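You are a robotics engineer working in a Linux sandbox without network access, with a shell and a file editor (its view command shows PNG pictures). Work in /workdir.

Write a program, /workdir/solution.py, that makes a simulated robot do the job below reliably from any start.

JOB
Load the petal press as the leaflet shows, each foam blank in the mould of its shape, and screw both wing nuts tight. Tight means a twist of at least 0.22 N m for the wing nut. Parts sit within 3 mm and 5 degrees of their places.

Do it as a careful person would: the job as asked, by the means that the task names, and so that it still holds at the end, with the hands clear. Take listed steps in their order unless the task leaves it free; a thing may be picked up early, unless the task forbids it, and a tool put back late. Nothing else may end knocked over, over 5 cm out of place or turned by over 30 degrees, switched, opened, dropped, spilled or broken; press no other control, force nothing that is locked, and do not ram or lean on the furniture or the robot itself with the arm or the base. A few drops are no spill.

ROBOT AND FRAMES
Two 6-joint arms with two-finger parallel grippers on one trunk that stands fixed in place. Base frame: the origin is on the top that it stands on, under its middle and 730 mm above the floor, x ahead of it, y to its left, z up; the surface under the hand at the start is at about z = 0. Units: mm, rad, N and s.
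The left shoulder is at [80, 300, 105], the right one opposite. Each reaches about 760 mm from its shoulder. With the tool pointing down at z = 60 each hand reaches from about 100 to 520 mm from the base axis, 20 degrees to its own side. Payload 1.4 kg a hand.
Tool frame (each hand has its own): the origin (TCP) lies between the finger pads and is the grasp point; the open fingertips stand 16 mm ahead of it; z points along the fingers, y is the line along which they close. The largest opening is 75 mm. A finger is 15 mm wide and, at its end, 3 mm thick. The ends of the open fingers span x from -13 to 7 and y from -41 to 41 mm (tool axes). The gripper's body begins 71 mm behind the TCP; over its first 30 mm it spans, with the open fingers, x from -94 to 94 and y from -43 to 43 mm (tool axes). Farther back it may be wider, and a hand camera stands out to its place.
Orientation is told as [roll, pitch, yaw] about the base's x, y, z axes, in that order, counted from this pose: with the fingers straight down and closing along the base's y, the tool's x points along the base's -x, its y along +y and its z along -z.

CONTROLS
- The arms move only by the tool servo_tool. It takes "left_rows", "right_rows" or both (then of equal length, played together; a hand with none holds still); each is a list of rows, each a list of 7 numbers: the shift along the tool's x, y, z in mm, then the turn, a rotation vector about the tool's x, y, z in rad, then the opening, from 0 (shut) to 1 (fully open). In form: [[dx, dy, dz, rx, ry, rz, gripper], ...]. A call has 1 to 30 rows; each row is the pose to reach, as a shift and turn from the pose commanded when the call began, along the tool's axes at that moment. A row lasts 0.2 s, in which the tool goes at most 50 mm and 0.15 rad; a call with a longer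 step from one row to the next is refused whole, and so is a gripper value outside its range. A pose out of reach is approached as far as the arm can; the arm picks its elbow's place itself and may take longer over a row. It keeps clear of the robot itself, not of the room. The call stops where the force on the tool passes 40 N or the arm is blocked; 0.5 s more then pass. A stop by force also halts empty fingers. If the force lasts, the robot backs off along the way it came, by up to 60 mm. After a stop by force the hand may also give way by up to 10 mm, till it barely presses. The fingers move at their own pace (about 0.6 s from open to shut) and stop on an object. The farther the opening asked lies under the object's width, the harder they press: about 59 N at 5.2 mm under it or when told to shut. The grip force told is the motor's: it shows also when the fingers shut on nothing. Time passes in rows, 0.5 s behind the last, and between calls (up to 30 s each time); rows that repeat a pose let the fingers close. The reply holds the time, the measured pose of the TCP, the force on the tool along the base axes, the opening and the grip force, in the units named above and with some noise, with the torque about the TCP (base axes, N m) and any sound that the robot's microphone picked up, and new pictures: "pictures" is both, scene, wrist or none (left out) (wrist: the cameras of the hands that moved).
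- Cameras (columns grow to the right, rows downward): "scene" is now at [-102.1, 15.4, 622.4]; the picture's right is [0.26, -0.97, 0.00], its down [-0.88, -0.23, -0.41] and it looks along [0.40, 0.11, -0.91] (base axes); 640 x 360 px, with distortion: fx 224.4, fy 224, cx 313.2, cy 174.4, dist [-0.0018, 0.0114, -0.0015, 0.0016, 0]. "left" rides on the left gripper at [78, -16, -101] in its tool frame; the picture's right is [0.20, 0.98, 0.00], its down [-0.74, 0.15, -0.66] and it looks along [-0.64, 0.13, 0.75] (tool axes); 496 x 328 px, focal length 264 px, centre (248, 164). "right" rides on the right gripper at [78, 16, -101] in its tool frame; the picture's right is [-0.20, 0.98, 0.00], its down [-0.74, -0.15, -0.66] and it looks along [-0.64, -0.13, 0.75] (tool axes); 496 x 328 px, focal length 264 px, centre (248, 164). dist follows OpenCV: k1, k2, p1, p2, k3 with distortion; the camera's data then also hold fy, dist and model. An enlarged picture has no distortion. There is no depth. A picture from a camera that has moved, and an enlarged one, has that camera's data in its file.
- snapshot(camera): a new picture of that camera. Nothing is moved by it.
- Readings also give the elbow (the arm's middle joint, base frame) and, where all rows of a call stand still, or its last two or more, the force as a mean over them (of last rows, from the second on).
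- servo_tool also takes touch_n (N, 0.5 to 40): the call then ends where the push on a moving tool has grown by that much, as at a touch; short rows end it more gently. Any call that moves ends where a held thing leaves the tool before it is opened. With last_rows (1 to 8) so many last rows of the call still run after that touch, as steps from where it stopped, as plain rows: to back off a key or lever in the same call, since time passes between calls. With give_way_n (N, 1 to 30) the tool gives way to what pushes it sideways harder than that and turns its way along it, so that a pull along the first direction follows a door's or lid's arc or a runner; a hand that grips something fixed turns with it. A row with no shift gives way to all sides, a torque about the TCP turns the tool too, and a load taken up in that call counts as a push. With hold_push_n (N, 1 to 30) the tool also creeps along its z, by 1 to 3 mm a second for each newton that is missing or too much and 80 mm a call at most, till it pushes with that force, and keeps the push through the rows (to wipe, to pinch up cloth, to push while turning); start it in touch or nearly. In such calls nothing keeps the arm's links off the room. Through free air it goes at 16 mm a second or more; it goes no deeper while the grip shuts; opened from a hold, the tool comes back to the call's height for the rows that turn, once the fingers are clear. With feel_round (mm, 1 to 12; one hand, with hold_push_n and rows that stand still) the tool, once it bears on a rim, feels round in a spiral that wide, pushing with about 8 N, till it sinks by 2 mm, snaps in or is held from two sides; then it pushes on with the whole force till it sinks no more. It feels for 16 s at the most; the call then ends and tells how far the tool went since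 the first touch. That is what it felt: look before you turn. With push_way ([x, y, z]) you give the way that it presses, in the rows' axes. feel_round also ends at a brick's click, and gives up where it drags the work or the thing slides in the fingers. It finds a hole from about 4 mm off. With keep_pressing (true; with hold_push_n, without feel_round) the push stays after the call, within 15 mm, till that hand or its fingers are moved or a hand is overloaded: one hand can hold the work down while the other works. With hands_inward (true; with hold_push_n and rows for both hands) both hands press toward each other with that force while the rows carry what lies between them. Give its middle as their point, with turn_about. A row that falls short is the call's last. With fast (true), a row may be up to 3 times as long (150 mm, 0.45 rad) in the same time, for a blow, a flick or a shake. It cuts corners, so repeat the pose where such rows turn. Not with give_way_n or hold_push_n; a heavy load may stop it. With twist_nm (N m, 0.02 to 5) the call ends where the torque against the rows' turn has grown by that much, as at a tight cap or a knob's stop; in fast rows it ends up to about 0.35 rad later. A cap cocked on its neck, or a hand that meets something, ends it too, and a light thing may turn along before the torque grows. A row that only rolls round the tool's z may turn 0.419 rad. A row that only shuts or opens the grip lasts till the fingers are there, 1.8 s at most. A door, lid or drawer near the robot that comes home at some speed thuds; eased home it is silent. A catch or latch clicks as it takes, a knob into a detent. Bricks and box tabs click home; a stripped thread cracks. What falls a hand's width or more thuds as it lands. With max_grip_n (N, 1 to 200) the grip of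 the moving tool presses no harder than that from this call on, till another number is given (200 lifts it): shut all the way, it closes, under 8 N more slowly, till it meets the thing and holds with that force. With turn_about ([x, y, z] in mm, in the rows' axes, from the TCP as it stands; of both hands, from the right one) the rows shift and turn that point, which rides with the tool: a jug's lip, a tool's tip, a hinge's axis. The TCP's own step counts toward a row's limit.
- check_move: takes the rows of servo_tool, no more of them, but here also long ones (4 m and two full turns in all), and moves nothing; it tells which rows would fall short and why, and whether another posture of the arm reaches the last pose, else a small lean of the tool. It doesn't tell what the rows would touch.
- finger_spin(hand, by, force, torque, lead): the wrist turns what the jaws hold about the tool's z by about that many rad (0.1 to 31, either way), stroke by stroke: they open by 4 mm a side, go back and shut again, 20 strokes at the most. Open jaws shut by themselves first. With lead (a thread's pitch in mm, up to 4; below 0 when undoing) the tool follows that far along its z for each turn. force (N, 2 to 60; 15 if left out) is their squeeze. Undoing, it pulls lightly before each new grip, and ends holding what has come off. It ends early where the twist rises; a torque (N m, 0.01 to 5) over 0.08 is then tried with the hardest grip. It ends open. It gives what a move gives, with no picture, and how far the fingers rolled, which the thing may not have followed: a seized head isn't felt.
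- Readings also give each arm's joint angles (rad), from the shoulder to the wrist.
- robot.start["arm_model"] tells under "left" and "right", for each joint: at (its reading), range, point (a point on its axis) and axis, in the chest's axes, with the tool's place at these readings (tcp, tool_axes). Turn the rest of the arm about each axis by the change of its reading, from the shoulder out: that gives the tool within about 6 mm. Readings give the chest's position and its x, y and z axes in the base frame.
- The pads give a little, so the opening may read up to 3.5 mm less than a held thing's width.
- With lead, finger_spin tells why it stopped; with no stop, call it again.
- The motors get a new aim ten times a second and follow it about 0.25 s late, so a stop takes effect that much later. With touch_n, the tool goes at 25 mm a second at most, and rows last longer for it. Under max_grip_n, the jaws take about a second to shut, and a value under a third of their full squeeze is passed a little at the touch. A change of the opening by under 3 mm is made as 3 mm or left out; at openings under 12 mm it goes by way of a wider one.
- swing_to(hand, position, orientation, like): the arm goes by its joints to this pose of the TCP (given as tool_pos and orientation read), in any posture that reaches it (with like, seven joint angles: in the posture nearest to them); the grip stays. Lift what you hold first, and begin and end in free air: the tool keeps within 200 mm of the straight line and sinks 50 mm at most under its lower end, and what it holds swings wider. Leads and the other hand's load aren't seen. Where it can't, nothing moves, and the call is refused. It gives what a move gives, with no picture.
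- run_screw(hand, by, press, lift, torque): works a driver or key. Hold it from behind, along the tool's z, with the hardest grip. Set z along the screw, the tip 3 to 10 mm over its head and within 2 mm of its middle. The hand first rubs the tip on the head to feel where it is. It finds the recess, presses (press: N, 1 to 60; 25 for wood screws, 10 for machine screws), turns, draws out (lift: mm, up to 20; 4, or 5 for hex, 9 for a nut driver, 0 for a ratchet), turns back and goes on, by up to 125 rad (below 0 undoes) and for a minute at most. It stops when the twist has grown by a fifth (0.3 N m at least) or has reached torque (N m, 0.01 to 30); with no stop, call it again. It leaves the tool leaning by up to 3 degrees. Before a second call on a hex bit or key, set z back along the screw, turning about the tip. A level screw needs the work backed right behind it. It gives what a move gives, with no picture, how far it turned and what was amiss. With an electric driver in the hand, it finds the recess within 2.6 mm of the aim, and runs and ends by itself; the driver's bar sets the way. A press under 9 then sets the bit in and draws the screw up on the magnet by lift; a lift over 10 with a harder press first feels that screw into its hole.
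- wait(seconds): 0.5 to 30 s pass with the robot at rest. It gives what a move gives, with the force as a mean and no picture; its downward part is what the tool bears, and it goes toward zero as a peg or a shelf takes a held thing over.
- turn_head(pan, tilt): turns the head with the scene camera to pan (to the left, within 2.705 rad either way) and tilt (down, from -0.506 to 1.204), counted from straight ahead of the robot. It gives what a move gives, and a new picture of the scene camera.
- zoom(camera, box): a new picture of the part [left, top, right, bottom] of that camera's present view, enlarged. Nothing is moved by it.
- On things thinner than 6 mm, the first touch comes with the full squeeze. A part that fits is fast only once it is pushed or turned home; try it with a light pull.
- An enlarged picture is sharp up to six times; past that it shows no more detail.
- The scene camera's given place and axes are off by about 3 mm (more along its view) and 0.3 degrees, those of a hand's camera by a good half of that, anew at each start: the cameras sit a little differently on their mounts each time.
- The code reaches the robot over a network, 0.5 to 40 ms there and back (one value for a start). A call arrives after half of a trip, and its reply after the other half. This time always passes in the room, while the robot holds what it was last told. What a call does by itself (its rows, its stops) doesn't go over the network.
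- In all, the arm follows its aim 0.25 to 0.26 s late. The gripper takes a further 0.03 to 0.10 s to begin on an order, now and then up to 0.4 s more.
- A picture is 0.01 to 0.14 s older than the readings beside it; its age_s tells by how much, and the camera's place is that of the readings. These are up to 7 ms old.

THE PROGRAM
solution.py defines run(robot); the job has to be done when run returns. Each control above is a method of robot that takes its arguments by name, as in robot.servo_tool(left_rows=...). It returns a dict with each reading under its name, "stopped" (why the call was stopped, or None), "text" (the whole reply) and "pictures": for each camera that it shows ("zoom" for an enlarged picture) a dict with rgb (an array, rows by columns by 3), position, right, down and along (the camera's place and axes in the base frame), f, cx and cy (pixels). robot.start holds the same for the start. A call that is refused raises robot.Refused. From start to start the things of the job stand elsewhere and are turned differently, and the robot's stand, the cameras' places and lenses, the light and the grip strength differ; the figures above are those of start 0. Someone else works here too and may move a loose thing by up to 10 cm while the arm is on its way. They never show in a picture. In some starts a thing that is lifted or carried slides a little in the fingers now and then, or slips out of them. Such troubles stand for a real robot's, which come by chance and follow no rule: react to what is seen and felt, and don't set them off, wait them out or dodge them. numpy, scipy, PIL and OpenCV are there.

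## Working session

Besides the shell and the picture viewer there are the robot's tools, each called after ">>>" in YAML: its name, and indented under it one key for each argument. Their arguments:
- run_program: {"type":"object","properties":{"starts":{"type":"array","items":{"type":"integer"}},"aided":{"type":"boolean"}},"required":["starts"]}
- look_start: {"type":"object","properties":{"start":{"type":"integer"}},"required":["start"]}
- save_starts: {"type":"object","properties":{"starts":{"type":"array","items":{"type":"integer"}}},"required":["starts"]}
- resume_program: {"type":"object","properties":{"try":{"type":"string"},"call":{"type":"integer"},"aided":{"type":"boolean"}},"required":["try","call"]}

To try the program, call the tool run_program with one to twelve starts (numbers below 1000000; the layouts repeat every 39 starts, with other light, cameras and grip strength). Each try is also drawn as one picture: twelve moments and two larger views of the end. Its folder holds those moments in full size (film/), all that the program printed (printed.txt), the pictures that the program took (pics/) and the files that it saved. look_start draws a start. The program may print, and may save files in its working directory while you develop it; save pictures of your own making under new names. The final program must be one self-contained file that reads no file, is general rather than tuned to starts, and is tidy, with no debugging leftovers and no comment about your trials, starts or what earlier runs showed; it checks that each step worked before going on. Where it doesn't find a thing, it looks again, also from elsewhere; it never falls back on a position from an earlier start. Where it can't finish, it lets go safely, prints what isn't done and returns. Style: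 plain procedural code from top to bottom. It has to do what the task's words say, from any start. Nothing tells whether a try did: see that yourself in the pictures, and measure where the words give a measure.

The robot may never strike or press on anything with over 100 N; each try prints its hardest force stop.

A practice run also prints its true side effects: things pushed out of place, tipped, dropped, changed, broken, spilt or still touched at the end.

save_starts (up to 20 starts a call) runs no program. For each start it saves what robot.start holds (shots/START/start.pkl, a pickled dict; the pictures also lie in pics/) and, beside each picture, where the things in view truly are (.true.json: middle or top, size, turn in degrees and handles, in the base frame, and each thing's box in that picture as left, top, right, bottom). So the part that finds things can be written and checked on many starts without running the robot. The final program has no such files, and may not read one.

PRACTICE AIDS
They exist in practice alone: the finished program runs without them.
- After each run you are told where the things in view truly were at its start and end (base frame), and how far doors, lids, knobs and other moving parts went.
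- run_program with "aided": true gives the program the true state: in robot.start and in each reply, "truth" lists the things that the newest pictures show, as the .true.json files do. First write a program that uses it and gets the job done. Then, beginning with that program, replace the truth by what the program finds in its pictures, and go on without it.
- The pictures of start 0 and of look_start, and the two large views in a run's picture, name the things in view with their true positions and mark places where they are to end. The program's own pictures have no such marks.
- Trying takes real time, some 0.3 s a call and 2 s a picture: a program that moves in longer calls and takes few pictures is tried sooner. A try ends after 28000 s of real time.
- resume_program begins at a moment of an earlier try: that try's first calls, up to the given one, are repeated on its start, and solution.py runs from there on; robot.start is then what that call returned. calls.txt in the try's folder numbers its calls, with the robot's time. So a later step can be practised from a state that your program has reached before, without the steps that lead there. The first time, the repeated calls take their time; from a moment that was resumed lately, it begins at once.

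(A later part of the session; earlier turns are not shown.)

```bash
cd /workdir && cat src/8_job.py src/9_run.py
```

```text
# ---------------------------------------------------------------- loading the press

def in_press(name):
    """A thing's pose in the frame of the press's base."""
    return inv(thing_pose("base")) @ thing_pose(name)


def look_at_press(hand, name, *others):
    """Measures the held thing and the press together. A plate hides much from the hand, so the head looks too."""
    loosen(name, spread(0.3, 0.1, 0.3, 0.2, 0.5, 0.2))
    view, close = snapshot(hand), close_up(hand, name)
    if not observe(close or view, name) and not look_at_load(hand, name):
        raise Setback(f"the {name} doesn't show in the fingers")
    seen = [observe(view, each) for each in ("base", *others)]
    if False in seen and True not in seen:
        find_press(hand)
        raise Setback("the press isn't where it was")
    if kind_of(name) == "plate":
        close = zoom("scene", apply(thing_pose(name), SHAPES[name].points * (1.1, 1.5, -3)))
        observe(close, name, 0.65)
    observe(close, "base", 0.65)
    show_rel(name, "base")  #D


def find_press(hand):
    """Looks for the press round where it was, with this hand's camera and then with the head's."""
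    loosen("base", spread(30, 30, 0, 0, 0, 5))
    if look(hand, "base"):
        return True
    loosen("base", spread(40, 40, 0, 0, 0, 5))
    for each in HANDS:
        park(each)
    return observe(zoom("scene", apply(thing_pose("base"), SHAPES["base"].points * (2, 3, 1))), "base")


def hold_over(hand, name, target, seat, drop, reach):
    """Brings a held thing to where sinking by drop will bring it to its seat on the target.
    reach is how far from the thing's middle its fit matters."""
    tolerance = spread(0.5, 0.5, 2 if drop else 1.2, 1.5, 1.5, min(0.5 / reach / DEG, 8))
    for _ in range(4):
        point = held_pose(name)[:3, 3]
        goal = pose((0, 0, drop) - sinking_drift(hand, point, drop)) @ thing_pose(target) @ seat @ inv(held_pose(name))
        align(hand, goal, point, tolerance)
        look_at_press(hand, name, *{target} - {"base"})
        off = between(thing_pose(target) @ seat, thing_pose(name))
        off[:3] += (thing_pose(target) @ seat)[:3, :3].T @ sinking_drift(hand, point, off[2] if drop else 0)
        print("   off", fmt(off))  #D
        if norm(off[:2]) + reach * abs(off[5]) < 0.85 and off[2] > -1.2:
            break


def bring_to_press(hand, name, seat):
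    """Carries a thing to a little above the studs, beside its seat where it would hide them."""
    top = shift(z=STUD_TOP - seat[2, 3]) @ seat
    aside = np.array([0, -3 * MOUNT[hand][1, 3], 0]) * (kind_of(name) == "plate")
    approach(hand, shift(z=4) @ thing_pose("base") @ top @ inv(held_pose(name)), 18, aside, -1.3 * aside)
    look_at_press(hand, name)
    return top


def slide_on(hand, name, seat):
    """Threads a held thing on the studs and lowers it to its seat, given in the base's frame."""
    top, plate = bring_to_press(hand, name, seat), kind_of(name) == "plate"
    for attempt in range(5):
        straight(hand, shift(z=10) @ thing_pose("base") @ top @ inv(held_pose(name)), 20, hold=0)
        straight(hand, shift(z=5) @ thing_pose("base") @ top @ inv(held_pose(name)))
        hold_over(hand, name, "base", top, 5, STUD_X if plate else 1)
        sink(hand, in_press(name)[2, 3] - STUD_TOP + (10 if plate else 8))
        loosen(name, spread(1, 0.2, 1, 0.5, 3, 0.3))
        loosen("base", spread(0.3, 0.3, 0, 0, 0, 0.2))
        look_at_press(hand, name)
        show_rel(name, "base")  #D
        if apply(in_press(name), np.array([(-STUD_X, 0, 0), (STUD_X, 0, 0)]) * plate)[:, 2].max() < STUD_TOP - 3:
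            break
    else:
        raise Setback(f"the {name} won't go on the studs")
    goal = thing_pose("base") @ seat @ inv(held_pose(name))
    if in_press(name)[2, 3] > seat[2, 3] + 12:
        straight(hand, shift(z=6) @ goal, 10, learn=False)
    straight(hand, shift(z=-1.5) @ goal, 4, learn=False)
    show_rel(name, "base")  #D
    release(hand, name, "base")
    loosen("base", spread(2, 2, 0, 0, 0, 1))


def lay_in(hand, name, mould, seat):
    """Lets a held blank down into the mould's hollow, with the fingertips kept out of it."""
    bring_to_press(hand, name, seat)
    over = turn(z=np.pi * (np.cos(heading(inv(in_press(mould)) @ seat)) < 0)) @ shift(z=PLATE_H)
    approach(hand, thing_pose(mould) @ over @ inv(held_pose(name)), 30)
    look_at_press(hand, name, mould)
    tips = apply(inv(held_pose(name)), [(-5, 0, FINGERTIP), (6, 0, FINGERTIP)])[:, 2].min()
    over = over @ shift(z=1.8 - min(tips, 0))
    straight(hand, shift(z=2) @ thing_pose(mould) @ over @ inv(held_pose(name)), 8)
    hold_over(hand, name, mould, over, 0, 0.6 * BLANKS[name][0])
    show_rel(name, mould)  #D
    release(hand, name, "base")
    if S.arms[hand].opening < open_width(name) - 4:  # the fingers are caught in the hollow
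        set_grip(hand, grip_width(name) - 4, 3)
        rise(hand, 8, 4)
        set_grip(hand, open_width(name), 3)


def shows_at(hand, name, seat, leeway):
    """Whether a thing shows on the studs at its seat, give or take a leeway in height; a nut may stand at any turn.
    If not, the thing is forgotten."""
    nut = kind_of(name) == "nut"
    sigma = spread(0.7, 0.7, leeway, 1, 1, 10 if nut else 0.5)
    set_thing(name, seat, sigma, "base")
    view = close_up(hand, name) or snapshot(hand)
    press_seen = observe(view, "base")
    if nut:
        press, blockers = inv(eye_pose(view)) @ thing_pose("base"), blockers_for(view, name)
        seat = max((seat @ turn(z=yaw * DEG) for yaw in range(0, 180, 30)),
                   key=lambda T: fit(view, SHAPES[name], press @ T, np.diag(sigma ** 2 + (1, 1, 1, 0, 0, 0)), blockers).merit)
        set_thing(name, seat, sigma, "base")
    seen, found = observe(view, name), in_press(name)
    show_rel(name, "base")  #D
    seat = shift(*seat[:2, 3], np.clip(found[2, 3], NUT_SEAT, THREAD_TOP) if nut else seat[2, 3]) @ turn(z=heading(found))
    if seen and norm((found - seat)[:3, 3]) < 3.5:
        set_thing(name, seat, spread(0.6, 0.6, 0.5, 0.1, 0.1, 3 if nut else 0.5), "base")
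        return True
    del S.things[name]
    if press_seen is False:
        find_press(hand)
    return False


def tones_round(view, name, mould, margin):
    """The tones that show on the mould's top along a ring that far outside the blank's place."""
    a, b, power = BLANKS[name]
    points = apply(inv(eye_pose(view)) @ thing_pose(mould), np.c_[oval(a + margin, b + margin, power, 80), np.full(80, PLATE_H)])
    shown = in_picture(view, project(view, points))
    for body, T in blockers_for(view, mould):
        shown &= ~hidden(body, inv(T)[:3, 3], apply(inv(T), points), 1.5)
    return tones(sample(blurred(view, 0.5), project(view, points)))[shown, :2]


def shows_in(hand, name, mould):
    """Whether a blank's colour shows in the mould's hollow and not on its rim. If not, the blank is forgotten."""
    S.things.pop(name, None)
    view = snapshot(hand)
    if observe(view, "base") is False:
        find_press(hand)
    elif observe(view, mould):
        inner, rim_tones, outer = (tones_round(view, name, mould, margin) for margin in (-9, 3, 7))
        if min(len(inner), len(rim_tones), len(outer)) > 55:
            contrast = np.median(inner, axis=0) - np.median(outer, axis=0)
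            share = (rim_tones - np.median(outer, axis=0)) @ contrast / norm(contrast) ** 2
            print("   overhang", len(share), contrast, np.sort(share)[::-1][:8])  #D
            debug_fit(view, name, SHAPES[mould], inv(eye_pose(view)) @ thing_pose(mould), NO_FIT, 0)  #D
            if norm(contrast) > 0.4 and (share > 0.5).sum() < 5:
                set_thing(name, in_press(mould) @ shift(z=PLATE_H - HOLLOW), spread(0.6, 0.6, 0.5, 0.1, 0.1, 1), "base")
    return name in S.things


def is_in_place(hand, name, seat, mould=None):
    """Looks whether a thing is in its place in the press: from where the hand is, and then from elsewhere."""
    def shows():
        return shows_in(hand, name, mould) if mould else shows_at(hand, name, seat, 3)

    if shows():
        return True
    for q in viewpoints(hand, (thing_pose("base") @ seat)[:3, 3], 210)[::-5][:2]:
        travel(hand, q, hold=3)
        if shows():
            return True
    return False


def load(name, seat, mould):
    """Fetches a thing, puts it in the press and looks whether it is there."""
    base, kind, here = thing_pose("base"), kind_of(name), thing_pose(name)
    if S.things[name].holder not in HANDS and norm((in_press(name) - seat)[:3, 3] * (1, 1, 0.5)) < 8:
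        if is_in_place(nearer_hand(here), name, seat, mould):
            return
        set_thing(name, here, spread(3, 3, 3, 3, 3, 5))
    seats = [base @ seat @ turn(z=yaw * DEG) for yaw in range(0, 180, 15 if kind == "nut" else 180)]
    over_studs = STUD_TOP + 8 - seat[2, 3]
    hand, place = fetch(name, seats, (6, 30) if mould else (6 * (kind == "washer"), over_studs / 2, over_studs))
    seat = inv(base) @ place
    with suppress(Slip):  # it may have fallen into place
        lay_in(hand, name, mould, seat) if mould else slide_on(hand, name, seat)
    rise(hand, 30 if mould else max(STUD_TOP + 10 - seat[2, 3], 30))
    if not is_in_place(hand, name, seat, mould):
        raise Setback(f"the {name} isn't in its place")


# ---------------------------------------------------------------- screwing a nut down

FORK_GAP, FORK_LIFT = 24, 22  # the fingers stand on both sides of the hub and push the wings


def fork_frame(fork):
    """The tool's axes at the nut's middle, leaning outward, before the roll."""
    centre = apply(thing_pose(fork.nut), (0, 0, 12))
    return pose(centre, (0, 0, np.arctan2(*(centre - ARM_FOOT[fork.hand])[1::-1]))) @ turn(y=-fork.lean) @ DOWN


def fork_pose(fork, roll, lift=0):
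    return shift(z=lift) @ fork_frame(fork) @ turn(z=roll) @ turn(y=-fork.dip) @ shift(4, 0, 8 - FINGERTIP)


def fork_roll(fork, across):
    """The roll at which the fingers stand apart along this direction."""
    x, y = np.linalg.solve(fork_frame(fork)[:2, :2], across[:2])
    return np.arctan2(-x, y)


def plan_fork(name):
    """The hand that can best turn a nut, how it leans, how it dips its camera, and its first and last roll."""
    best, fork = np.inf, None
    for hand, lean, dip, span, middle in product(HANDS, range(-10, 31, 5), (0, 8, 16), (208, 196), (0, -4, 4, -8, 8)):
        cost = abs(lean) / 5 + dip / 8 + (208 - span) / 4
        option = SimpleNamespace(nut=name, hand=hand, lean=lean * DEG, dip=dip * DEG,
                                 first=(middle - span / 2) * DEG, last=(middle + span / 2) * DEG)
        rolls = np.linspace(option.first, option.last, 9)
        cost += strain(hand, [fork_pose(option, roll, lift) for lift in (FORK_LIFT, -7) for roll in rolls], FORK_GAP, []) if cost < best else 0
        if cost < best:
            best, fork = cost, option
    print("   fork", round(best, 1), fork and (fork.hand, np.array([fork.lean, fork.dip, fork.first, fork.last]) / DEG))  #D
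    if fork is None:
        raise Setback(f"the {name} is out of reach")
    return fork


def press_home(fork):
    """Turns on in small steps and measures the twist. True once that is well above what counts as tight;
    the readings hold friction and noise, so the fewer of them there are, the higher they have to be."""
    hand, twists = fork.hand, []
    for roll in np.arange(fork_roll(fork, tool_pose(hand)[:3, 1]), fork.last, 1.5 * DEG):
        if not drive(hand, [joints_for(hand, fork_pose(fork, roll))], hold=3, learn=False):
            return False
        print(f"   twist {roll / DEG:.0f} {forces(hand)}")  #D
        twists.append(S.reply[hand + "_wrist_torque"][2])
        if any(np.mean(twists[-count:]) > 2.3 * TIGHT + 0.3 / count for count in range(1, len(twists) + 1)):
            return True
    return False


def screw(name):
    """Runs a nut down in half turns, lifting the fork over its wings to go back, and makes it tight."""
    fork = plan_fork(name)
    hand = fork.hand

    def sweep(start, end, lift, step, **options):
        rolls = np.linspace(start, end, 2 + int(abs(end - start) / step))
        return drive(hand, [joints_for(hand, fork_pose(fork, roll, lift)) for roll in rolls], 1, **options)

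    def roll_at_wings():
        earliest = fork.first - 30 * DEG
        return max((fork_roll(fork, thing_pose(name)[:3, 0]) - earliest) % np.pi + earliest, fork.first)

    S.arms[hand].grip = FORK_GAP / FULL_OPENING
    travel(hand, joints_for(hand, fork_pose(fork, roll_at_wings(), FORK_LIFT)))
    seat = in_press(name)
    for _ in range(24):
        if not shows_at(hand, name, seat, 0.6):
            if not is_in_place(hand, name, seat):
                raise Setback(f"the {name} doesn't show on its stud")
            travel(hand, joints_for(hand, fork_pose(fork, roll_at_wings(), FORK_LIFT)))
        start, low = roll_at_wings(), in_press(name)[2, 3] < NUT_SEAT + 3
        print(f"   stroke start {start / DEG:.0f} z {in_press(name)[2, 3]:.1f}")  #D
        sweep(fork_roll(fork, tool_pose(hand)[:3, 1]), start, FORK_LIFT, 0.135)
        straight(hand, fork_pose(fork, start), 8, learn=False)
        S.arms[hand].grip = (FORK_GAP - 3.5) / FULL_OPENING
        free = sweep(start, fork.last, 0, 0.05 if low else 0.1, twist_nm=TIGHT)
        tight = not free and low and press_home(fork)
        end = fork_roll(fork, tool_pose(hand)[:3, 1])
        S.arms[hand].grip = FORK_GAP / FULL_OPENING
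        sweep(end, end - 20 * DEG, 0, 0.12)
        straight(hand, fork_pose(fork, end - 20 * DEG, FORK_LIFT), 12, learn=False)
        loosen("base", spread(0.5, 0.5, 0, 0, 0, 0.4) * (1 if free else 6))
        print(f"   stroke end {end / DEG:.0f} free {free} tight {tight}")  #D
        if tight:
            return
        seat = shift(z=-PITCH / 2 * free) @ in_press(name)
    raise Setback(f"the {name} doesn't get tight")




# ---------------------------------------------------------------- the job

def begin(robot):
    """Finds the kit and learns the errors of both arms."""
    S.robot, S.reply = robot, robot.start
    start_arms()
    start_filter()
    S.lenses = {hand: as_view(hand, robot.start["pictures"][hand]) for hand in HANDS}
    S.lenses["scene"] = as_view("scene", take_reply(robot.turn_head(pan=0.15, tilt=1.05))["pictures"]["scene"])
    first = next(maps_from_everywhere())[0]
    for name in SHAPES:
        recognise(first, "scene", name)
    note_surroundings(first)
    for hand in HANDS:
        persist(calibrate, "base", hand)
    if apply(inv(thing_pose("base")), ARM_FOOT[nearer_hand(thing_pose("base"))])[0] > 0:  # the far stud comes first
        turn_anchor("base", turn(z=np.pi))
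    find(*(name for name in SHAPES if name not in S.things))


def steps():
    """The leaflet's steps: each thing with its seat in the base's frame and, for a blank, its mould."""
    level = BASE_H
    for colour, blank in LAYERS:
        yield colour + " mould", shift(z=level), None
        yield blank, shift(z=level + PLATE_H), colour + " mould"
        yield colour + " cover", shift(z=level + PLATE_H), None
        level += 2 * PLATE_H
    yield "bar", shift(z=level), None
    for kind, height in (("washer", level + BAR_H), ("nut", THREAD_TOP)):
        yield kind + " 1", shift(STUD_X, 0, height), None
        yield kind + " 2", shift(-STUD_X, 0, height), None


def do_step(name, seat, mould):
    if S.things[name].holder != "base":
        load(name, seat, mould)
    if kind_of(name) == "nut":
        screw(name)


def persist(step, name, *details):
    """Does a step with a thing, beginning it again after each setback."""
    for tries_left in range(9, -1, -1):
        try:
            if name not in S.things and not find(name):
                raise Setback(f"the {name} isn't to be found")
            return step(name, *details)
        except Setback as setback:
            print("! setback:", setback)  #D
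            if not tries_left:
                raise


def let_go(hand):
    """Lays down what a hand is holding, at the first free place that it can reach, and takes the hand away."""
    name = carried(hand)
    if name:
        world, way = obstacles(ignored=name), present_way(name)
        lying = shift(z=HUB_R) @ frame((0, 0, 0), *(DOWN @ held_pose(name))[:3, :3].T)
        places = (best_way(name, T @ lying if on_ends(way.grasp) else T, [way], world) for T, _ in free_places(name, world))
        place = next((same for cost, _, same in places if np.isfinite(cost)), None)
        if place is not None:
            put_down(hand, name, place)
    park(hand)


def run(robot):
    undone = list(steps())
    try:
        begin(robot)
        while undone:
            checkpoint(undone[0][0].replace(" ", "_"))  #D
            print("STEP", undone[0][0])  #D
            persist(do_step, *undone[0])
            del undone[0]
    except (Setback, robot.Refused) as trouble:
        print("Giving up:", trouble)
    for hand in HANDS:
        try:
            let_go(hand)
        except (Setback, robot.Refused) as trouble:
            print(f"The {hand} hand may not be clear:", trouble)
    if undone:
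        print("Not done (not in place, or not tight):", ", ".join(name for name, _, _ in undone))
    else:
        print("The press is loaded and both wing nuts are tight.")
```

```bash
cd /workdir && cat src/6_survey.py; cat dev/r0.py dev/sum.py; cat build.sh
```

```text
# ---------------------------------------------------------------- surveying the table

CELL = 2.0  # mm to a pixel of the map, a picture of the table as from straight above
GRID = np.stack(np.meshgrid(np.arange(-90, 660, CELL), np.arange(-630, 780, CELL), [15.0]), axis=-1)[:, :, 0]
COLOURS = {  # log red and log blue over green, and log brightness, against the table's grey; then how far they vary
    "table": ((0, 0, -0.1), (0.06, 0.06, 0.35)), "wood": ((0.2, -0.37, -0.2), (0.08, 0.12, 0.4)),
    "base": ((-0.06, 0.07, -0.9), (0.12, 0.12, 0.25)), "washer": ((0.05, -0.07, -0.7), (0.11, 0.14, 0.3)),
    "nut": ((0.22, -1.0, -0.9), (0.12, 0.25, 0.8)), "blue": ((-0.57, 0.46, -0.55), (0.2, 0.15, 0.5)),
    "orange": ((0.46, -0.85, -0.5), (0.11, 0.25, 0.5)), "teal": ((-0.86, 0.02, -0.45), (0.3, 0.12, 0.5)),
    "leaf": ((-1.2, -0.75, -1.0), (0.4, 0.25, 0.5)), "lily": ((-0.02, 0.02, 0.35), (0.08, 0.08, 0.27)),
    "tulip": ((2.2, 0.56, -1.1), (0.7, 0.5, 0.5))}
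RESTING = {"base": (0, spread(40, 40, 0.2, 0.05, 0.05, 3)), "plate": (4, spread(40, 40, 3, 4, 2.5, 3)),
           "blank": (10, spread(40, 40, 4, 4, 3, 5)), "washer": (10, spread(40, 40, 4, 2, 2, 1)),
           "nut": (3, spread(40, 40, 3, 5, 5, 8))}  # the height at which things lie, and the doubt about a new find
SWUNG_IN = np.array([0.6, 0.45, 0.85, 0.3, 0, 0])  # the right arm reaching inward, to show the table behind it


def covered(view, bodies):
    """The pixels of a picture that these shapes cover, each given with its pose in the base frame."""
    mask, back = np.zeros(view.size[::-1], np.uint8), inv(eye_pose(view))
    for body, T in bodies:
        for points in (apply(back @ T, part.corners) for part in body.solids):
            if points[:, 2].max() > 20:
                cv2.fillConvexPoly(mask, cv2.convexHull(project(view, np.maximum(points, (-9e9, -9e9, 20))).astype(np.int32)), 1)
    return mask


def tones(rgb):
    logs = np.log(rgb + 4)
    return np.stack([logs[..., 0] - logs[..., 1], logs[..., 2] - logs[..., 1], logs.mean(axis=-1)], axis=-1)


def likeness(shades, colour):
    middle, scatter = COLOURS[colour]
    return np.exp(-(((np.maximum(shades, (-1.3, -1.0, -1.3)) - middle) / scatter) ** 2).sum(axis=-1) / 2).astype(np.float32)


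def table_map(views):
    """The map of these pictures in tones against the table's grey, which is the commonest pale colour."""
    colours, seen = np.zeros(GRID.shape, np.float32), np.zeros(GRID.shape[:2], bool)
    for view in views:
        bodies = [(MAST_FOOT, pose())]
        for hand in HANDS:
            opening = round(S.arms[hand].opening)
            bodies += [(finger_shape(opening), tool_pose(hand))] if hand == view.camera else [
                (hand_shape(hand, opening), tool_pose(hand)), (arm_shape(hand, S.arms[hand].q), pose())]
        points = apply(inv(eye_pose(view)), GRID)
        pixels = project(view, points)
        fresh = in_picture(view, pixels, 1) & (points[..., 2] > 0) & ~seen & (sample(covered(view, bodies), pixels) == 0)
        colours[fresh] = sample(blurred(view, 0.6), pixels)[fresh]
        seen |= fresh
    shades = tones(colours)
    some = shades[seen & (norm(GRID[..., :2] - (250, 100)) < 480)]
    some = some[::1 + len(some) // 1500]
    alike = norm((some[:, None] - some) / (0.05, 0.05, 0.25)) < 1
    grey = np.median(some[alike[(alike.sum(axis=1) * np.exp(-(norm(some[:, :2]) / 0.35) ** 2)).argmax()]], axis=0)
    return SimpleNamespace(shades=shades - grey, seen=seen, grey=grey)


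def at_points(image, points):
    """The values of a map at these points of the base frame."""
    return sample(image.astype(np.float32), (points[..., :2] - GRID[0, 0, :2]) / CELL + 0.5)


def footprint(name, yaw, margin=0.0):
    """A thing's outline on the map, filled and grown by a margin."""
    body = SHAPES[name].solids[0]
    span = np.arange(-(size := int(norm(body.corners[:, :2]).max() / CELL) + 10), size + 1) * CELL
    points = np.stack(np.meshgrid(span, span, [1.0]), axis=-1).reshape(-1, 3)
    sides = body.planes[np.abs(body.planes[:, 2]) < 0.5]
    inside = (apply(turn(z=-yaw), points) @ sides[:, :3].T + sides[:, 3]).max(axis=1) < margin
    return inside.reshape(len(span), -1).astype(np.float32)


def mean_under(image, mask):
    return cv2.filter2D(image, -1, mask / mask.sum(), borderType=cv2.BORDER_CONSTANT)


def candidates(chart, name):
    """Poses on the map with a patch of a thing's colour and outline, each with its score, the best first.
    The bar has the colour of the boards and is told by its two holes."""
    kind, seen = kind_of(name), chart.seen.astype(np.float32)
    like = likeness(chart.shades, "wood" if name == "bar" else name.split()[0]) * seen
    ground = np.maximum(likeness(chart.shades, "wood"), likeness(chart.shades, "table")) * seen
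    light = cv2.GaussianBlur(chart.shades[..., 2], (0, 0), 0.8)
    around = np.min([at_points(light, GRID[..., :2] + step) for step in oval(9, 9, corners=8)], axis=0)
    holes = cv2.dilate(np.clip((around - light) / 0.5, 0, 1), np.ones((4, 4)))
    inner, outer = (8, 17) if kind == "nut" else (0, 3)
    yaws, scores = np.arange(0, 180, 180 if kind in ("nut", "washer") else 6) * DEG, []
    for yaw in yaws:
        inside, ring = footprint(name, yaw, inner), footprint(name, yaw, outer + 7) - footprint(name, yaw, outer)
        shown = mean_under(seen, inside)
        score = mean_under(like, inside) / (shown + 0.01)
        if name == "bar":
            score *= np.minimum(*(at_points(holes, GRID + side * STUD_X * turn(z=yaw)[:3, 0]) for side in (-1, 1)))
        else:
            score -= mean_under(like, ring)
        if kind in ("nut", "washer"):
            score *= (2.3 if kind == "nut" else 1.4) * np.minimum(1, 1.5 * mean_under(ground, ring))
        scores.append(score * (shown > 0.7) * (np.abs(GRID[..., 0] - 280) < 320))
    best, found = np.max(scores, axis=0), []
    while len(found) < 6 and best.max() > 0.45:
        cell = np.unravel_index(best.argmax(), best.shape)
        found.append((pose(GRID[cell], (0, 0, yaws[np.argmax([score[cell] for score in scores])])), best[cell]))
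        print(f"   candidate {name} {best.max():.2f} {GRID[cell][:2]} {heading(found[-1][0]) / DEG:.0f}")  #D
        best[norm(GRID - GRID[cell]) < max(0.8 * SHAPES[name].radius, 20)] = 0
    return found


def has_veins(view, T):
    """Whether the plate whose top is at T bears a cover's fine white lines."""
    points = apply(inv(eye_pose(view)) @ T, np.stack(np.meshgrid(np.arange(-45, 46), np.arange(-20, 21), [0]), axis=-1)[:, :, 0])
    colours = sample(blurred(view, 0.5), project(view, points))
    ground = np.median(colours, axis=(0, 1))
    lines = cv2.morphologyEx(colours[..., ground.argmin()] / ground.max(), cv2.MORPH_TOPHAT, np.ones((9, 9)))
    print(f"   veins {np.percentile(lines, 96):.2f}")  #D
    return np.percentile(lines, 96) > 0.24


def nut_pose(view, chart, T):
    """The pose in which a nut best covers the brass in the picture near T."""
    body, back = SHAPES["nut 1"], inv(eye_pose(view))
    brass = likeness(tones(blurred(view, 0.7)) - chart.grey, "nut") > 0.3
    brass &= covered(view, [(shape([prism(oval(27, 27), 0, 17)]), T)]) > 0
    best = (0, T)
    for yaw, (tilt, roll) in product(np.arange(0, 360, 12) * DEG, ((0, 0), (90, 0), (90, 19), (90, -19), (123, 0))):
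        rest = turn(z=yaw) @ turn(y=tilt * DEG) @ turn(z=roll * DEG)
        N = shift(*T[:2, 3], T[2, 3] - apply(rest, body.corners)[:, 2].min()) @ rest
        if brass.any() and (mask := covered(view, [(body, N)])).any():
            off = (np.argwhere(brass).mean(axis=0) - np.argwhere(mask).mean(axis=0))[::-1] / view.f * (back @ N)[2, 3]
            slant = (back[:2, :2] - np.outer((back @ N)[:2, 3], back[2, :2]) / (back @ N)[2, 3])
            N = shift(*np.linalg.solve(slant, off)) @ N
            mask = covered(view, [(body, N)]) > 0
            best = max(best, ((mask & brass).sum() / (mask | brass).sum(), N), key=lambda option: option[0])
    print(f"   nut overlap {best[0]:.2f}")  #D
    return best[1]


def resting_pose(view, name, T):
    """Where a thing lies that the map shows at T: the line of sight is followed down to what bears it."""
    eye = eye_pose(view)[:3, 3]
    line = eye + (T[:3, 3] - eye) * np.linspace(0.3, 1.2, 500)[:, None]
    borne = line[:, 2] < RESTING[kind_of(name)][0] + 4
    for other in (each for each, thing in S.things.items() if each == "base" or thing.holder == "base"):
        borne |= outside(shape(SHAPES[other].solids[:1]), apply(inv(thing_pose(other)) @ shift(z=-4), line)) < 0
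    return pose(line[borne.argmax()] - (0, 0, 4), (0, 0, heading(T)))


def is_known(camera, name, T):
    """Whether the line of sight to this pose of a thing goes through the middle of another one of its kind."""
    def middle(each, B):
        return apply(inv(eye_pose(S.lenses[camera])) @ B, SHAPES[each].corners.mean(axis=0))

    line = middle(name, T) / norm(middle(name, T))
    others = [each for each in S.things if each != name and kind_of(each) == kind_of(name) != "blank"]
    return any(norm(np.cross(line, middle(each, thing_pose(each)))) < 15 for each in others)


def recognise(chart, camera, name):
    """Tries the map's candidates for a thing in a close picture each, until its model fits."""
    kind = kind_of(name)
    for T, score in candidates(chart, name):
        view = None if is_known(camera, name, T) else zoom(camera, apply(T, 1.4 * SHAPES[name].points * (1, 1, 0.8)))
        if view is None or name.endswith(("mould", "cover")) and has_veins(view, T) != name.endswith("cover"):
            continue
        T = nut_pose(view, chart, resting_pose(view, name, T)) if kind == "nut" else resting_pose(view, name, T)
        set_thing(name, T, RESTING[kind][1])
        spotted = (inv(eye_pose(view)) @ T)[:3, 3]
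        insist(lambda x: (inv(eye_pose(view, x)) @ thing_pose(name, x))[:3, 3] - spotted, (3, 3, 40), name, camera)
        if observe(view, name, np.clip(1.15 - score, 0.45, 0.65)) and not is_known(camera, name, thing_pose(name)):
            return True
        del S.things[name]
    return False


def head_map():
    """The map as the head camera sees it, from nine enlarged pictures."""
    size = S.lenses["scene"].size
    boxes = [[int(v) for v in np.r_[size * corner, size * corner + 0.36 * size]] for corner in product((0, 0.32, 0.64), repeat=2)]
    return table_map([as_view("scene", S.robot.zoom(camera="scene", box=part)["pictures"]["zoom"]) for part in boxes])


def maps_from_everywhere():
    """Maps by the head with the arms in different places, then by the hands, each with its camera."""
    for hand in HANDS:
        park(hand)
    yield head_map(), "scene"
    for hand, side in zip(HANDS, (1, -1)):
        travel(hand, SWUNG_IN * (-side, 1, 1, 1, 1, 1))
        yield head_map(), "scene"
    for (x, y), (hand, side) in product(((200, 430), (400, 150), (430, 480), (160, 70)), zip(HANDS, (1, -1))):
        for q in viewpoints(hand, np.array([x, y * side, 0.0]), 330)[:1]:
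            travel(hand, q, hold=3)
            yield table_map([snapshot(hand)]), hand


def find(*names):
    """Finds these things anew, looking from more and more places. False if one stays missing."""
    for name in names:
        S.things.pop(name, None)
    for chart, camera in maps_from_everywhere() if names else ():
        for name in names:
            if name not in S.things:
                recognise(chart, camera, name)
        if all(name in S.things for name in names):
            return True
    return not names


def note_surroundings(chart):
    """Takes from a map where the leaflet leans, and where the table (0) and the boards (their height) are bare."""
    wood, table = (likeness(chart.shades, colour) > 0.25 for colour in ("wood", "table"))
    slope = norm(np.stack(np.gradient(chart.shades[..., 2]), axis=-1))
    printed = np.float32(np.minimum(slope / 0.06, 1) * (norm(chart.shades[..., :2]) < 0.25) * chart.seen)
    strip = cv2.blur(printed, (20, 210))
    score = (np.roll(strip, -10, axis=1) - np.roll(strip, 10, axis=1)) * (np.abs(GRID[..., 0] - 535) < 75)
    S.fixtures.append((LEAFLET, pose(GRID[np.unravel_index(score.argmax(), score.shape)] * (1, 1, 0))))
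    print("   leaflet", S.fixtures[-1][1][:3, 3])  #D
    S.ground = np.where(chart.seen & (wood | table), wood * BOARD_H, np.nan)
    for name in S.things:
        near = outside(SHAPES[name], apply(inv(thing_pose(name)), GRID.reshape(-1, 3))) < 6
        S.ground[near.reshape(S.ground.shape)] = np.nan
        if kind_of(name) in FLAT:
            insist(lambda x: thing_pose(name, x)[2, [0, 1, 3]] - (0, 0, PEDESTAL_H), (DEG, DEG, 0.5), name)
            outline = 0.6 * SHAPES[name].solids[0].corners[:, :2]
            S.pedestals[name] = (shape([prism(outline, -PEDESTAL_H, 0, 6)]), thing_pose(name))


def checkpoint(tag):
    state = {k: v for k, v in vars(S).items() if k not in ("robot",)}
    state["reply"] = {k: v for k, v in S.reply.items() if k != "pictures"}
    pickle.dump((state, vars(DBG)), open(f"{tag}.pkl", "wb"))
    print("CHECKPOINT", tag, "time", S.reply["time_s"], "call", getattr(S.robot, "count", 0))


class Counter:
    def __init__(self, robot, count=0):
        self._r, self.count, self.Refused, self.start = robot, count, robot.Refused, robot.start
    def __getattr__(self, name):
        f = getattr(self._r, name)
        def call(**k):
            self.count += 1
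            r = f(**k)
            for line in r["text"].split("\n"):
                if "sound" in line or "heard" in line: print("   SOUND", line)
            if name == "snapshot":
                for t in r.get("truth") or []:
                    key = (t["name"], tuple(t["centre"]), t["yaw"], t["tilt"])
                    if key not in DBG.truth and DBG.truth.get("on"): print("   TRUTH", *key)
                    DBG.truth[key] = 1
            return r
        return call


real_run, real_begin = run, begin


def begin(robot):
    real_begin(robot)
    DBG.truth["on"] = 1
    for hand in HANDS: show_state(hand)


def run(robot):
    try:
        real_run(Counter(robot))
    except Exception as e:
        import traceback
        print(traceback.format_exc())
        print("! CRASH", traceback.extract_tb(e.__traceback__)[-1][1:3], repr(e)[:150])
"""python3 dev/sum.py RUNPREFIX : one line per step"""
import sys,glob,re
for d in sorted(glob.glob(f'/workdir/runs/{sys.argv[1]}*')):
    print('==',d.split('/')[-1]); steps=open(d+'/log.txt').read().split('\nSTEP ')
    for st in steps:
        L=st.split('\n'); name=L[0] if st is not steps[0] else 'begin'
        qs=[float(m) for m in re.findall(r'q=([\d.]+)',st)]
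        low=[m for m in re.findall(r'fit#(\d+) \w+ ([\w ]+): q=(0\.[0-4]\d|0\.5[0-4])',st)]
        al=[int(m) for m in re.findall(r'align (\d+)',st)]
        tw=[float(m.split()[-1]) for m in re.findall(r'twist .*M=\[([^\]]*)\]',st)]
        oh=re.findall(r'overhang.*\] \[ *([-\d.]+)',st)
        notes=[l.strip()[:60] for l in L if l.startswith('!') or 'SOUND' in l or 'SHORT' in l or 'STOPPED' in l and 'left the' not in l and 'torque grew' not in l]
        parts=[f'{name:12s} takes {st.count("gripped")}', f'low {[n for n,_,_ in low]}' if low else '', f'align {max(al)}' if al and max(al)>4 else '',
               f'strokes {st.count("stroke end")} tw {tw[-5:]} n={len(tw)}' if 'stroke' in st else '', f'oh {oh}' if oh else '', str(notes) if notes else '']
        if any(parts[1:]) or '-a' in sys.argv: print('  '+' '.join(p for p in parts if p)[:330])
#!/bin/bash
# ./build.sh            -> final solution (debug lines stripped)
# ./build.sh dev/x.py   -> development build
cd /workdir
if [ -z "$1" ]; then cat src/[1-9]*.py | grep -v '#D$' > solution.py
else cat src/[1-9]*.py dev/debug.py "$@" > solution.py; fi
python3 dev/lint.py; wc -l solution.py
```

```bash
cd /workdir && cat src/3_filter.py src/4_vision.py; cat dev/resume.sh; cat dev/sub.py
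```

```text
# ---------------------------------------------------------------- the filter

# A joint's true angle differs from its reading by its zero, by its backlash and sag, and by a rest, its play.
BACKLASH = np.array([0.15, 0.04, 0.02, 0.045, 0.07, 0.03]) * DEG
SAG = np.array([0.0, 0.27, 0.2, 0.2, 0.13, 0.06]) * DEG
PLAY = np.array([0.09, 0.09, 0.09, 0.13, 0.11, 0.15]) * DEG
HOME = np.array([0, 25, 75, 80, 0, 0]) * DEG  # here the TCP's place is read truly


def spread(x, y, z, roll, pitch, yaw):
    """Standard deviations of a pose, from mm and degrees."""
    return np.array([x, y, z, roll * DEG, pitch * DEG, yaw * DEG])


def reset_state(key, sigma):
    """Starts an estimate anew: zero, with these standard deviations and no ties to the others."""
    if key not in S.slot:
        S.slot[key] = np.arange(len(sigma)) + len(S.x)
        S.x, S.P = np.r_[S.x, np.zeros(len(sigma))], block_diag(S.P, np.eye(len(sigma)))
    k = S.slot[key]
    S.x[k] = S.P[k, :] = S.P[:, k] = 0
    S.P[k, k] = np.square(sigma)


def start_filter():
    S.slot, S.x, S.P, S.things = {}, np.zeros(0), np.zeros((0, 0)), {}
    reset_state("scene", spread(3, 3, 7, 0.35, 0.35, 0.35))
    for hand in HANDS:
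        reset_state(hand + " zeros", np.array([0.7, 0.8, 0.8, 3.2, 2.0, 2.5]) * DEG)
        reset_state(hand + " foot", (30, 20, 15))
        reset_state(hand + " sag", np.array([0.01, 0.2, 0.3, 0.15, 0.12, 0.1]) * DEG)
        reset_state(hand + " backlash", BACKLASH / 2)
        reset_state(hand + " play", PLAY)
        reset_state(hand + " mount", spread(1.5, 1.5, 3, 0.25, 0.25, 0.25))
        insist(lambda x: (tool_at(hand, HOME, x) - forward(hand, HOME))[:3, 3], (2, 1.5, 2), hand)


def joint_errors(hand, q, x):
    """What the true joint angles have beyond the read ones."""
    zeros, sag, backlash, play = (x[S.slot[hand + key]] for key in (" zeros", " sag", " backlash", " play"))
    pitch = q[1] + q[2] + q[3]
    wrist = np.sin(pitch) * np.cos(q[4])
    elbow = np.sin(q[1] + q[2] - FOREARM_BEND) + 0.4 * wrist
    roll = np.sin(pitch) * np.sin(q[5]) - np.cos(pitch) * np.sin(q[4]) * np.cos(q[5])
    load = np.r_[0, 1.3 * np.sin(q[1]) + elbow, elbow, np.tanh([wrist / 0.3, np.cos(pitch) * np.sin(q[4]) / 0.25, roll / 0.5])]
    return zeros + (SAG + sag) * load - (BACKLASH + backlash) * S.arms[hand].slack + play


def tool_at(hand, q, x=None):
    x = S.x if x is None else x
    return pose(x[S.slot[hand + " foot"]]) @ forward(hand, q + joint_errors(hand, q, x))


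def tool_pose(hand, x=None):
    return tool_at(hand, S.arms[hand].q, x)


def joints_for(hand, T):
    """The joint readings at which the tool truly stands at T."""
    q = backward(hand, pose(-S.x[S.slot[hand + " foot"]]) @ T)
    return q - joint_errors(hand, q - joint_errors(hand, q, S.x), S.x)


def holder_pose(holder, x):
    """The pose of what a thing moves with: a hand, the press's base or, as None, the table."""
    return tool_pose(holder, x) if holder in HANDS else thing_pose(holder, x) if holder else np.eye(4)


def held_pose(name, x=None):
    """A thing's pose in the frame of its holder."""
    return nudge(S.things[name].anchor, (S.x if x is None else x)[S.slot[name]])


def thing_pose(name, x=None):
    return holder_pose(S.things[name].holder, x) @ held_pose(name, x)


def shape_of(name):
    """A thing's shape as it is now: fingers squash a foam blank."""
    holder = S.things[name].holder
    if name in BLANKS and holder in HANDS:
        return blank_shape(name, round(2 * max(S.arms[holder].opening, 10)) / 2 + 0.3)
    return SHAPES[name]


def eye_pose(view, x=None):
    x = S.x if x is None else x
    if view.camera == "scene":
        return nudge(view.given, x[S.slot["scene"]])
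    return nudge(tool_pose(view.camera, x) @ MOUNT[view.camera], x[S.slot[view.camera + " mount"]])


def jacobian(function, *owners):
    """The derivative of function(x) by the states of these things, hands or the head."""
    owners = {*owners, *(S.things[name].holder for name in owners if name in S.things)}
    keys = [key for key in S.slot if key in owners or key.split()[0] in owners & set(HANDS)]
    here = function(S.x)
    J = np.zeros((len(here), len(S.x)))
    for i in np.concatenate([S.slot[key] for key in keys]):
        x = S.x.copy()
        x[i] += 1e-5
        J[:, i] = (function(x) - here) / 1e-5
    return J


def pose_jacobian(function, *owners):
    here = function(S.x)
    return jacobian(lambda x: between(here, function(x)), *owners)


def update(J, information, pull, floor=0):
    """A Kalman update by a measurement of J x, given as its information and information times residual."""
    gain = S.P @ J.T @ np.linalg.inv(np.eye(len(J)) + information @ (J @ S.P @ J.T + floor))
    S.x = S.x + gain @ pull
    S.P = S.P - gain @ information @ J @ S.P
    S.P = (S.P + S.P.T) / 2


def insist(residual, sigma, *owners):
    """Tells the filter that residual(x) is zero within sigma."""
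    information = np.diag(1 / np.square(sigma))
    update(jacobian(residual, *owners), information, -information @ residual(S.x))


def loosen(key, sigma):
    S.P[S.slot[key], S.slot[key]] += np.square(sigma)


def set_thing(name, T, sigma, holder=None):
    S.things[name] = SimpleNamespace(anchor=T, holder=holder)
    reset_state(name, sigma)


def attach(name, holder):
    """From now on the thing moves with this holder."""
    def local(x):
        return inv(holder_pose(holder, x)) @ thing_pose(name, x)

    F = np.eye(len(S.x))
    F[S.slot[name]] = pose_jacobian(local, name, holder)
    S.things[name] = SimpleNamespace(anchor=local(S.x), holder=holder)
    S.x[S.slot[name]] = 0
    S.P = F @ S.P @ F.T


def note_joints(hand, q):
    """Takes new joint readings; a joint that has moved has a new play."""
    arm = S.arms[hand]
    kept = np.exp(-np.abs(q - arm.q) / 0.08)
    k = S.slot[hand + " play"]
    S.x[k] *= kept
    S.P[k, :] *= kept[:, None]
    S.P[:, k] *= kept
    loosen(hand + " play", PLAY * np.sqrt(1 - kept ** 2))
    arm.slack = np.clip(arm.slack + (q - arm.q) / (0.15 * DEG), -1, 1)
    arm.q = q


# ---------------------------------------------------------------- fitting models to pictures

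NO_FIT = SimpleNamespace(quality=0.0, merit=-np.inf)


def as_view(camera, picture):
    given = frame(picture["position"], picture["right"], picture["down"], picture["along"])
    given[:3, :3] = Rotation.from_matrix(given[:3, :3]).as_matrix()
    return SimpleNamespace(camera=camera, given=given, rgb=picture["rgb"], f=picture["f"], blurred={},
                           centre=np.array([picture["cx"], picture["cy"]]), size=np.array(picture["rgb"].shape[1::-1]))


def project(view, points):
    """Pixels of points in the camera's frame."""
    return view.centre + view.f * points[..., :2] / np.maximum(points[..., 2:], 1)


def in_picture(view, pixels, margin=3):
    return ((pixels > margin) & (pixels < view.size - margin)).all(axis=-1)


def snapshot(hand):
    return as_view(hand, S.robot.snapshot(camera=hand)["pictures"][hand])


def zoom(camera, points):
    """An enlarged picture that holds these points of the base frame, or None if they are out of view."""
    lens = S.lenses[camera]
    pixels = project(lens, apply(inv(eye_pose(lens)), points))
    if not in_picture(lens, pixels.mean(axis=0), -10):
        return None
    low, high = pixels.min(axis=0), pixels.max(axis=0)
    half = lens.size / 2 * np.clip(((high - low + 8) / lens.size).max(), 1 / (6 if camera == "scene" else 2.2), 1)
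    middle = np.clip((low + high) / 2, half, lens.size - half)
    corners = [int(v) for v in (*np.ceil(middle - half), *np.floor(middle + half))]
    return as_view(camera, S.robot.zoom(camera=camera, box=corners)["pictures"]["zoom"])


def blurred(view, sigma):
    if sigma not in view.blurred:
        view.blurred[sigma] = cv2.GaussianBlur(view.rgb.astype(np.float32), (0, 0), sigma)
    return view.blurred[sigma]


def sample(image, pixels):
    grid = (pixels - 0.5).astype(np.float32).reshape(len(pixels), -1, 2)
    values = cv2.remap(image, grid[..., 0], grid[..., 1], cv2.INTER_LINEAR, borderMode=cv2.BORDER_REPLICATE)
    return values.reshape(pixels.shape[:-1] + image.shape[2:])


def blockers_for(view, name):
    """The shapes that may hide a thing, each with its pose in the camera's frame."""
    found = [(shape_of(other), thing_pose(other)) for other in S.things if other != name]
    for hand in HANDS:
        opening = round(S.arms[hand].opening)
        if hand != view.camera:
            found += [(hand_shape(hand, opening), tool_pose(hand)), (arm_shape(hand, S.arms[hand].q), np.eye(4))]
        else:
            found += [(HAND_BODY, tool_pose(hand))] + [(finger_shape(opening), tool_pose(hand))] * (name != "fingers")
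    back = inv(eye_pose(view))
    return [(body, back @ T) for body, T in found]


def visible_edges(view, body, Z, blockers):
    """The edge points of a shape at pose Z in the camera's frame that show, and whether each is on its outline."""
    eye, E = inv(Z)[:3, 3], body.edges
    facing = [((eye - E[:, :3]) * E[:, k:k + 3]).sum(axis=1) > 0 for k in (6, 9)]
    on_outline = facing[0] != facing[1]
    sharp = (E[:, 6:9] * E[:, 9:12]).sum(axis=1) < 0.5
    k = np.flatnonzero((on_outline | facing[0] & sharp) & (apply(Z, E[:, :3])[:, 2] > 20))
    k = k[in_picture(view, project(view, apply(Z, E[k, :3])))]
    k = k[~hidden(body, eye, E[k, :3], -0.3)]
    for other, B in blockers:
        k = k[~hidden(other, inv(B)[:3, 3], apply(inv(B) @ Z, E[k, :3]), 0.3)]
    return E[k], on_outline[k]


def edge_pixels(view, edges, Z):
    """The pixels of edge points, their outward normals in the picture, and how the pixels move with the pose."""
    points = apply(Z, edges[:, :3])
    pixels = project(view, points)
    lens = np.zeros((len(points), 2, 3))
    lens[:, 0, 0] = lens[:, 1, 1] = 1
    lens[:, :, 2] = -points[:, :2] / points[:, 2:]
    G = lens @ Z[:3, :3] * (view.f / points[:, 2])[:, None, None]
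    tangent = np.einsum("nij,nj->ni", G, edges[:, 3:6])
    normal = tangent[:, ::-1] * (1, -1) / np.maximum(norm(tangent), 1e-9)[:, None]
    outward = np.einsum("ni,nij,nj->n", normal, G, edges[:, 6:9] + edges[:, 9:12])
    return pixels, normal * np.where(outward < 0, -1, 1)[:, None], np.concatenate([G, np.cross(edges[:, None, :3], G)], 2)


def nearest_edges(view, pixels, normals, reach):
    """How far along each normal the likeliest edge lies, and how clear it is (0 to 1)."""
    steps = np.arange(-np.ceil(reach) - 1.5, np.ceil(reach) + 1.6, 0.5)
    line = pixels[:, None] + steps[:, None] * normals[:, None]
    aside = normals[:, None, ::-1] * (1, -1)
    colours = sum(sample(blurred(view, 0.7), line + k * aside) for k in (-1, 0, 1)) / 3
    slope, steps = norm(colours[:, 2:] - colours[:, :-2]), steps[2:-2]
    before, here, after = slope[:, :-2], slope[:, 1:-1], slope[:, 2:]
    likely = ((here >= before) & (here > after) & (here > 2)) * np.sqrt(here) * np.exp(-(steps / reach) ** 2)
    best = np.arange(len(pixels)), likely.argmax(axis=1)
    a, b, c = before[best], here[best], after[best]
    offsets = steps[best[1]] + 0.25 * np.clip((a - c) / np.minimum(a - 2 * b + c, -1e-6), -1, 1)
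    return offsets, (likely[best] > 0) * b ** 2 / (b ** 2 + 36)


def edge_maps(view, sigma):
    """For eight directions of the normal, how clear an edge there is near each pixel."""
    dx, dy = (cv2.Sobel(blurred(view, 1.0), cv2.CV_32F, *order) / 8 for order in ((1, 0), (0, 1)))
    slopes = [norm(dx * np.cos(a) + dy * np.sin(a)) for a in np.arange(8) * np.pi / 8]
    clear = [np.maximum(slopes[k] - slopes[k - 4], 0) ** 2 for k in range(8)]
    size = np.ones((2 * round(sigma) + 1,) * 2)
    return np.array([cv2.GaussianBlur(cv2.dilate(c / (c + 40), size), (0, 0), sigma) for c in clear])


def likely_starts(view, edges, weights, Z, prior):
    """Changes of the pose Z, drawn from the prior, that lay the edges on edges of the picture."""
    pixels, normals, G = edge_pixels(view, edges, Z)
    doubt = np.median(np.sqrt(np.einsum("nij,jk,nik->n", G, prior, G)))
    starts = np.zeros((1, 6))
    if doubt < 2:
        return starts
    few = slice(None, None, 1 + len(edges) // 160)
    bins = np.round(np.arctan2(normals[few, 1], normals[few, 0]) * 8 / np.pi).astype(int) % 8
    root, random = np.linalg.cholesky(prior), np.random.default_rng(0)
    for width in (1.3, 0.4, 0.15):
        draws = np.vstack([starts, (starts[:, None] + width * random.normal(size=(len(starts), 3000 // len(starts), 6)))
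                          .reshape(-1, 6)])
        moved = pixels[few] + np.einsum("nij,mj->mni", G[few], draws @ root.T)
        u, v = np.moveaxis(np.clip(moved, 0, view.size - 1).astype(int), -1, 0)
        maps = edge_maps(view, np.clip(doubt * width / 8, 0.7, 4))
        scores = maps[bins, v, u] @ weights[few] / weights[few].sum() - 0.004 * (draws ** 2).sum(axis=1)
        chosen = []
        while len(chosen) < (20 if width > 0.2 else 5) and scores.max() > -1:
            chosen.append(scores.argmax())
            scores[np.abs(moved[:, ::8] - moved[chosen[-1], ::8]).max(axis=(1, 2)) < 2 + doubt * width / 4] = -1
        starts = draws[chosen]
    return np.vstack([np.zeros(6), starts @ root.T])


def refine(view, body, Z, prior, blockers, d):
    """Fits the edges from the change d of the pose Z on; blur may swell or shrink the outline a little."""
    stiffness = block_diag(np.linalg.inv(prior), 1 / 0.35 ** 2)
    for reach in (6, 4, 3, 2, 1.5, 1.5):
        if reach in (6, 2):
            edges, on_outline = visible_edges(view, body, nudge(Z, d), blockers)
            if len(edges) < 8:
                return NO_FIT
            weights = np.where(on_outline, 1, 0.5)
        pixels, normals, G = edge_pixels(view, edges, nudge(Z, d))
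        offsets, clear = nearest_edges(view, pixels, normals, reach)
        J, change = np.c_[np.einsum("ni,nij->nj", normals, G), on_outline], np.zeros(7)
        for scale in np.geomspace(reach, max(0.6, reach / 4), 5):
            w = 0.5 * weights * clear / (1 + ((offsets - J @ change) / scale) ** 2) ** 2
            H = (J.T * w) @ J
            change = np.linalg.solve(H + stiffness, (J.T * w) @ offsets - stiffness[:, :6] @ d)
        d = between(Z, nudge(nudge(Z, d), change[:6]))
    quality = np.average(clear / (1 + (offsets - J @ change) ** 4), weights=weights)
    information = H[:6, :6] - np.outer(H[6, :6], H[6, :6]) / (H[6, 6] + stiffness[6, 6])
    return SimpleNamespace(d=d, information=information, pull=(stiffness[:6, :6] + information) @ d, quality=quality,
                           count=len(edges),  #D
                           merit=quality - 0.004 * d @ stiffness[:6, :6] @ d)


def fit(view, body, Z, prior, blockers):
    edges, on_outline = visible_edges(view, body, Z, blockers)
    if len(edges) < 8:
        return NO_FIT
    starts = likely_starts(view, edges, np.where(on_outline, 1, 0.5), Z, prior)
    return max((refine(view, body, Z, prior, blockers, d) for d in starts), key=lambda f: f.merit)


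def observe(view, name, least=0.55):
    """Fits a thing, or the camera's own fingers, in a picture just taken, and learns from it.
    True if it is there, False if it isn't, None if too little of it would show."""
    if view is None:
        return None
    if name == "fingers":
        body, target = finger_shape(S.arms[view.camera].opening), lambda x: tool_pose(view.camera, x)
    else:
        body, target = shape_of(name), lambda x: thing_pose(name, x)

    def relative(x):
        return inv(eye_pose(view, x)) @ target(x)

    J = pose_jacobian(relative, name, view.camera)
    floor = np.diag(spread(0.25, 0.25, 0.3, 0.15, 0.15, 0.1) ** 2)
    Z, prior, blockers = relative(S.x), J @ S.P @ J.T + floor, blockers_for(view, name)
    shown = len(visible_edges(view, body, Z, blockers)[0])
    well_shown = shown > min(0.2 * len(body.edges), 110)
    if shown < 16:
        print(f"   fit {view.camera} {name}: only {shown}")  #D
        return None
    found = fit(view, body, Z, prior, blockers)
    if found.quality < 0.72 and well_shown and name != "fingers":
        wider = fit(view, body, Z, 4 * prior + np.diag(spread(4, 4, 1, 0.5, 0.5, 2.5) ** 2), blockers)
        found = wider if wider.quality > found.quality + 0.1 else found
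    if found.quality < least:
        debug_fit(view, name, body, Z, found, 0)  #D
        return False if well_shown else None
    d = np.linalg.solve(np.linalg.inv(prior) + found.information, found.pull)
    surprise = d @ np.linalg.solve(prior, d)
    debug_fit(view, name, body, Z, found, surprise)  #D
    if surprise > 20 and not well_shown:
        return None
    if surprise > 20 and view.camera != "scene":
        loosen(view.camera + " play", 2 * PLAY)
    if surprise > 50 and name != "fingers":
        loosen(name, np.abs(found.d) * ((1, 1, 0, 0, 0, 1) if name == "base" else 1))
    update(J, found.information, found.pull, floor)
    return True


#!/bin/bash
# dev/resume.sh RUNPREFIX STEP [LASTSTEP] -> builds a solution that resumes at a checkpoint; prints try and call
cd /workdir
d=$(ls -d runs/$1* | head -1); tag=${2// /_}
call=$(grep "CHECKPOINT $tag " $d/log.txt | head -1 | awk '{print $NF}')
cat > /tmp/resume.py <<P


real_steps = steps


def begin(robot):
    restore(robot, "/workdir/$d/$tag.pkl")
    robot.count = $call


def steps():
    names = [s[0] for s in real_steps()]
    return list(real_steps())[names.index("$2"):names.index("$3") + 1 if "$3" else None]
P
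./build.sh dev/r0.py /tmp/resume.py $4
echo "try=$d call=$call"
def sub(p,a,b,n=1):
    p='/workdir/'+p; s=open(p).read(); assert a in s,(p,a); open(p,'w').write(s.replace(a,b) if n==0 else s.replace(a,b,n))
def redef(p,name,new):
    """replace a top-level function"""
    import re
    p='/workdir/'+p; s=open(p).read(); m=re.search(r'^def '+name+r'\(.*?(?=^\S|\Z)',s.replace('\n\n\n','\n\n\n'),re.S|re.M)
    i=s.index('\ndef '+name+'(')+1; j=s.index('\n\n\n',i)
    open(p,'w').write(s[:i]+new.strip('\n')+s[j:])
```

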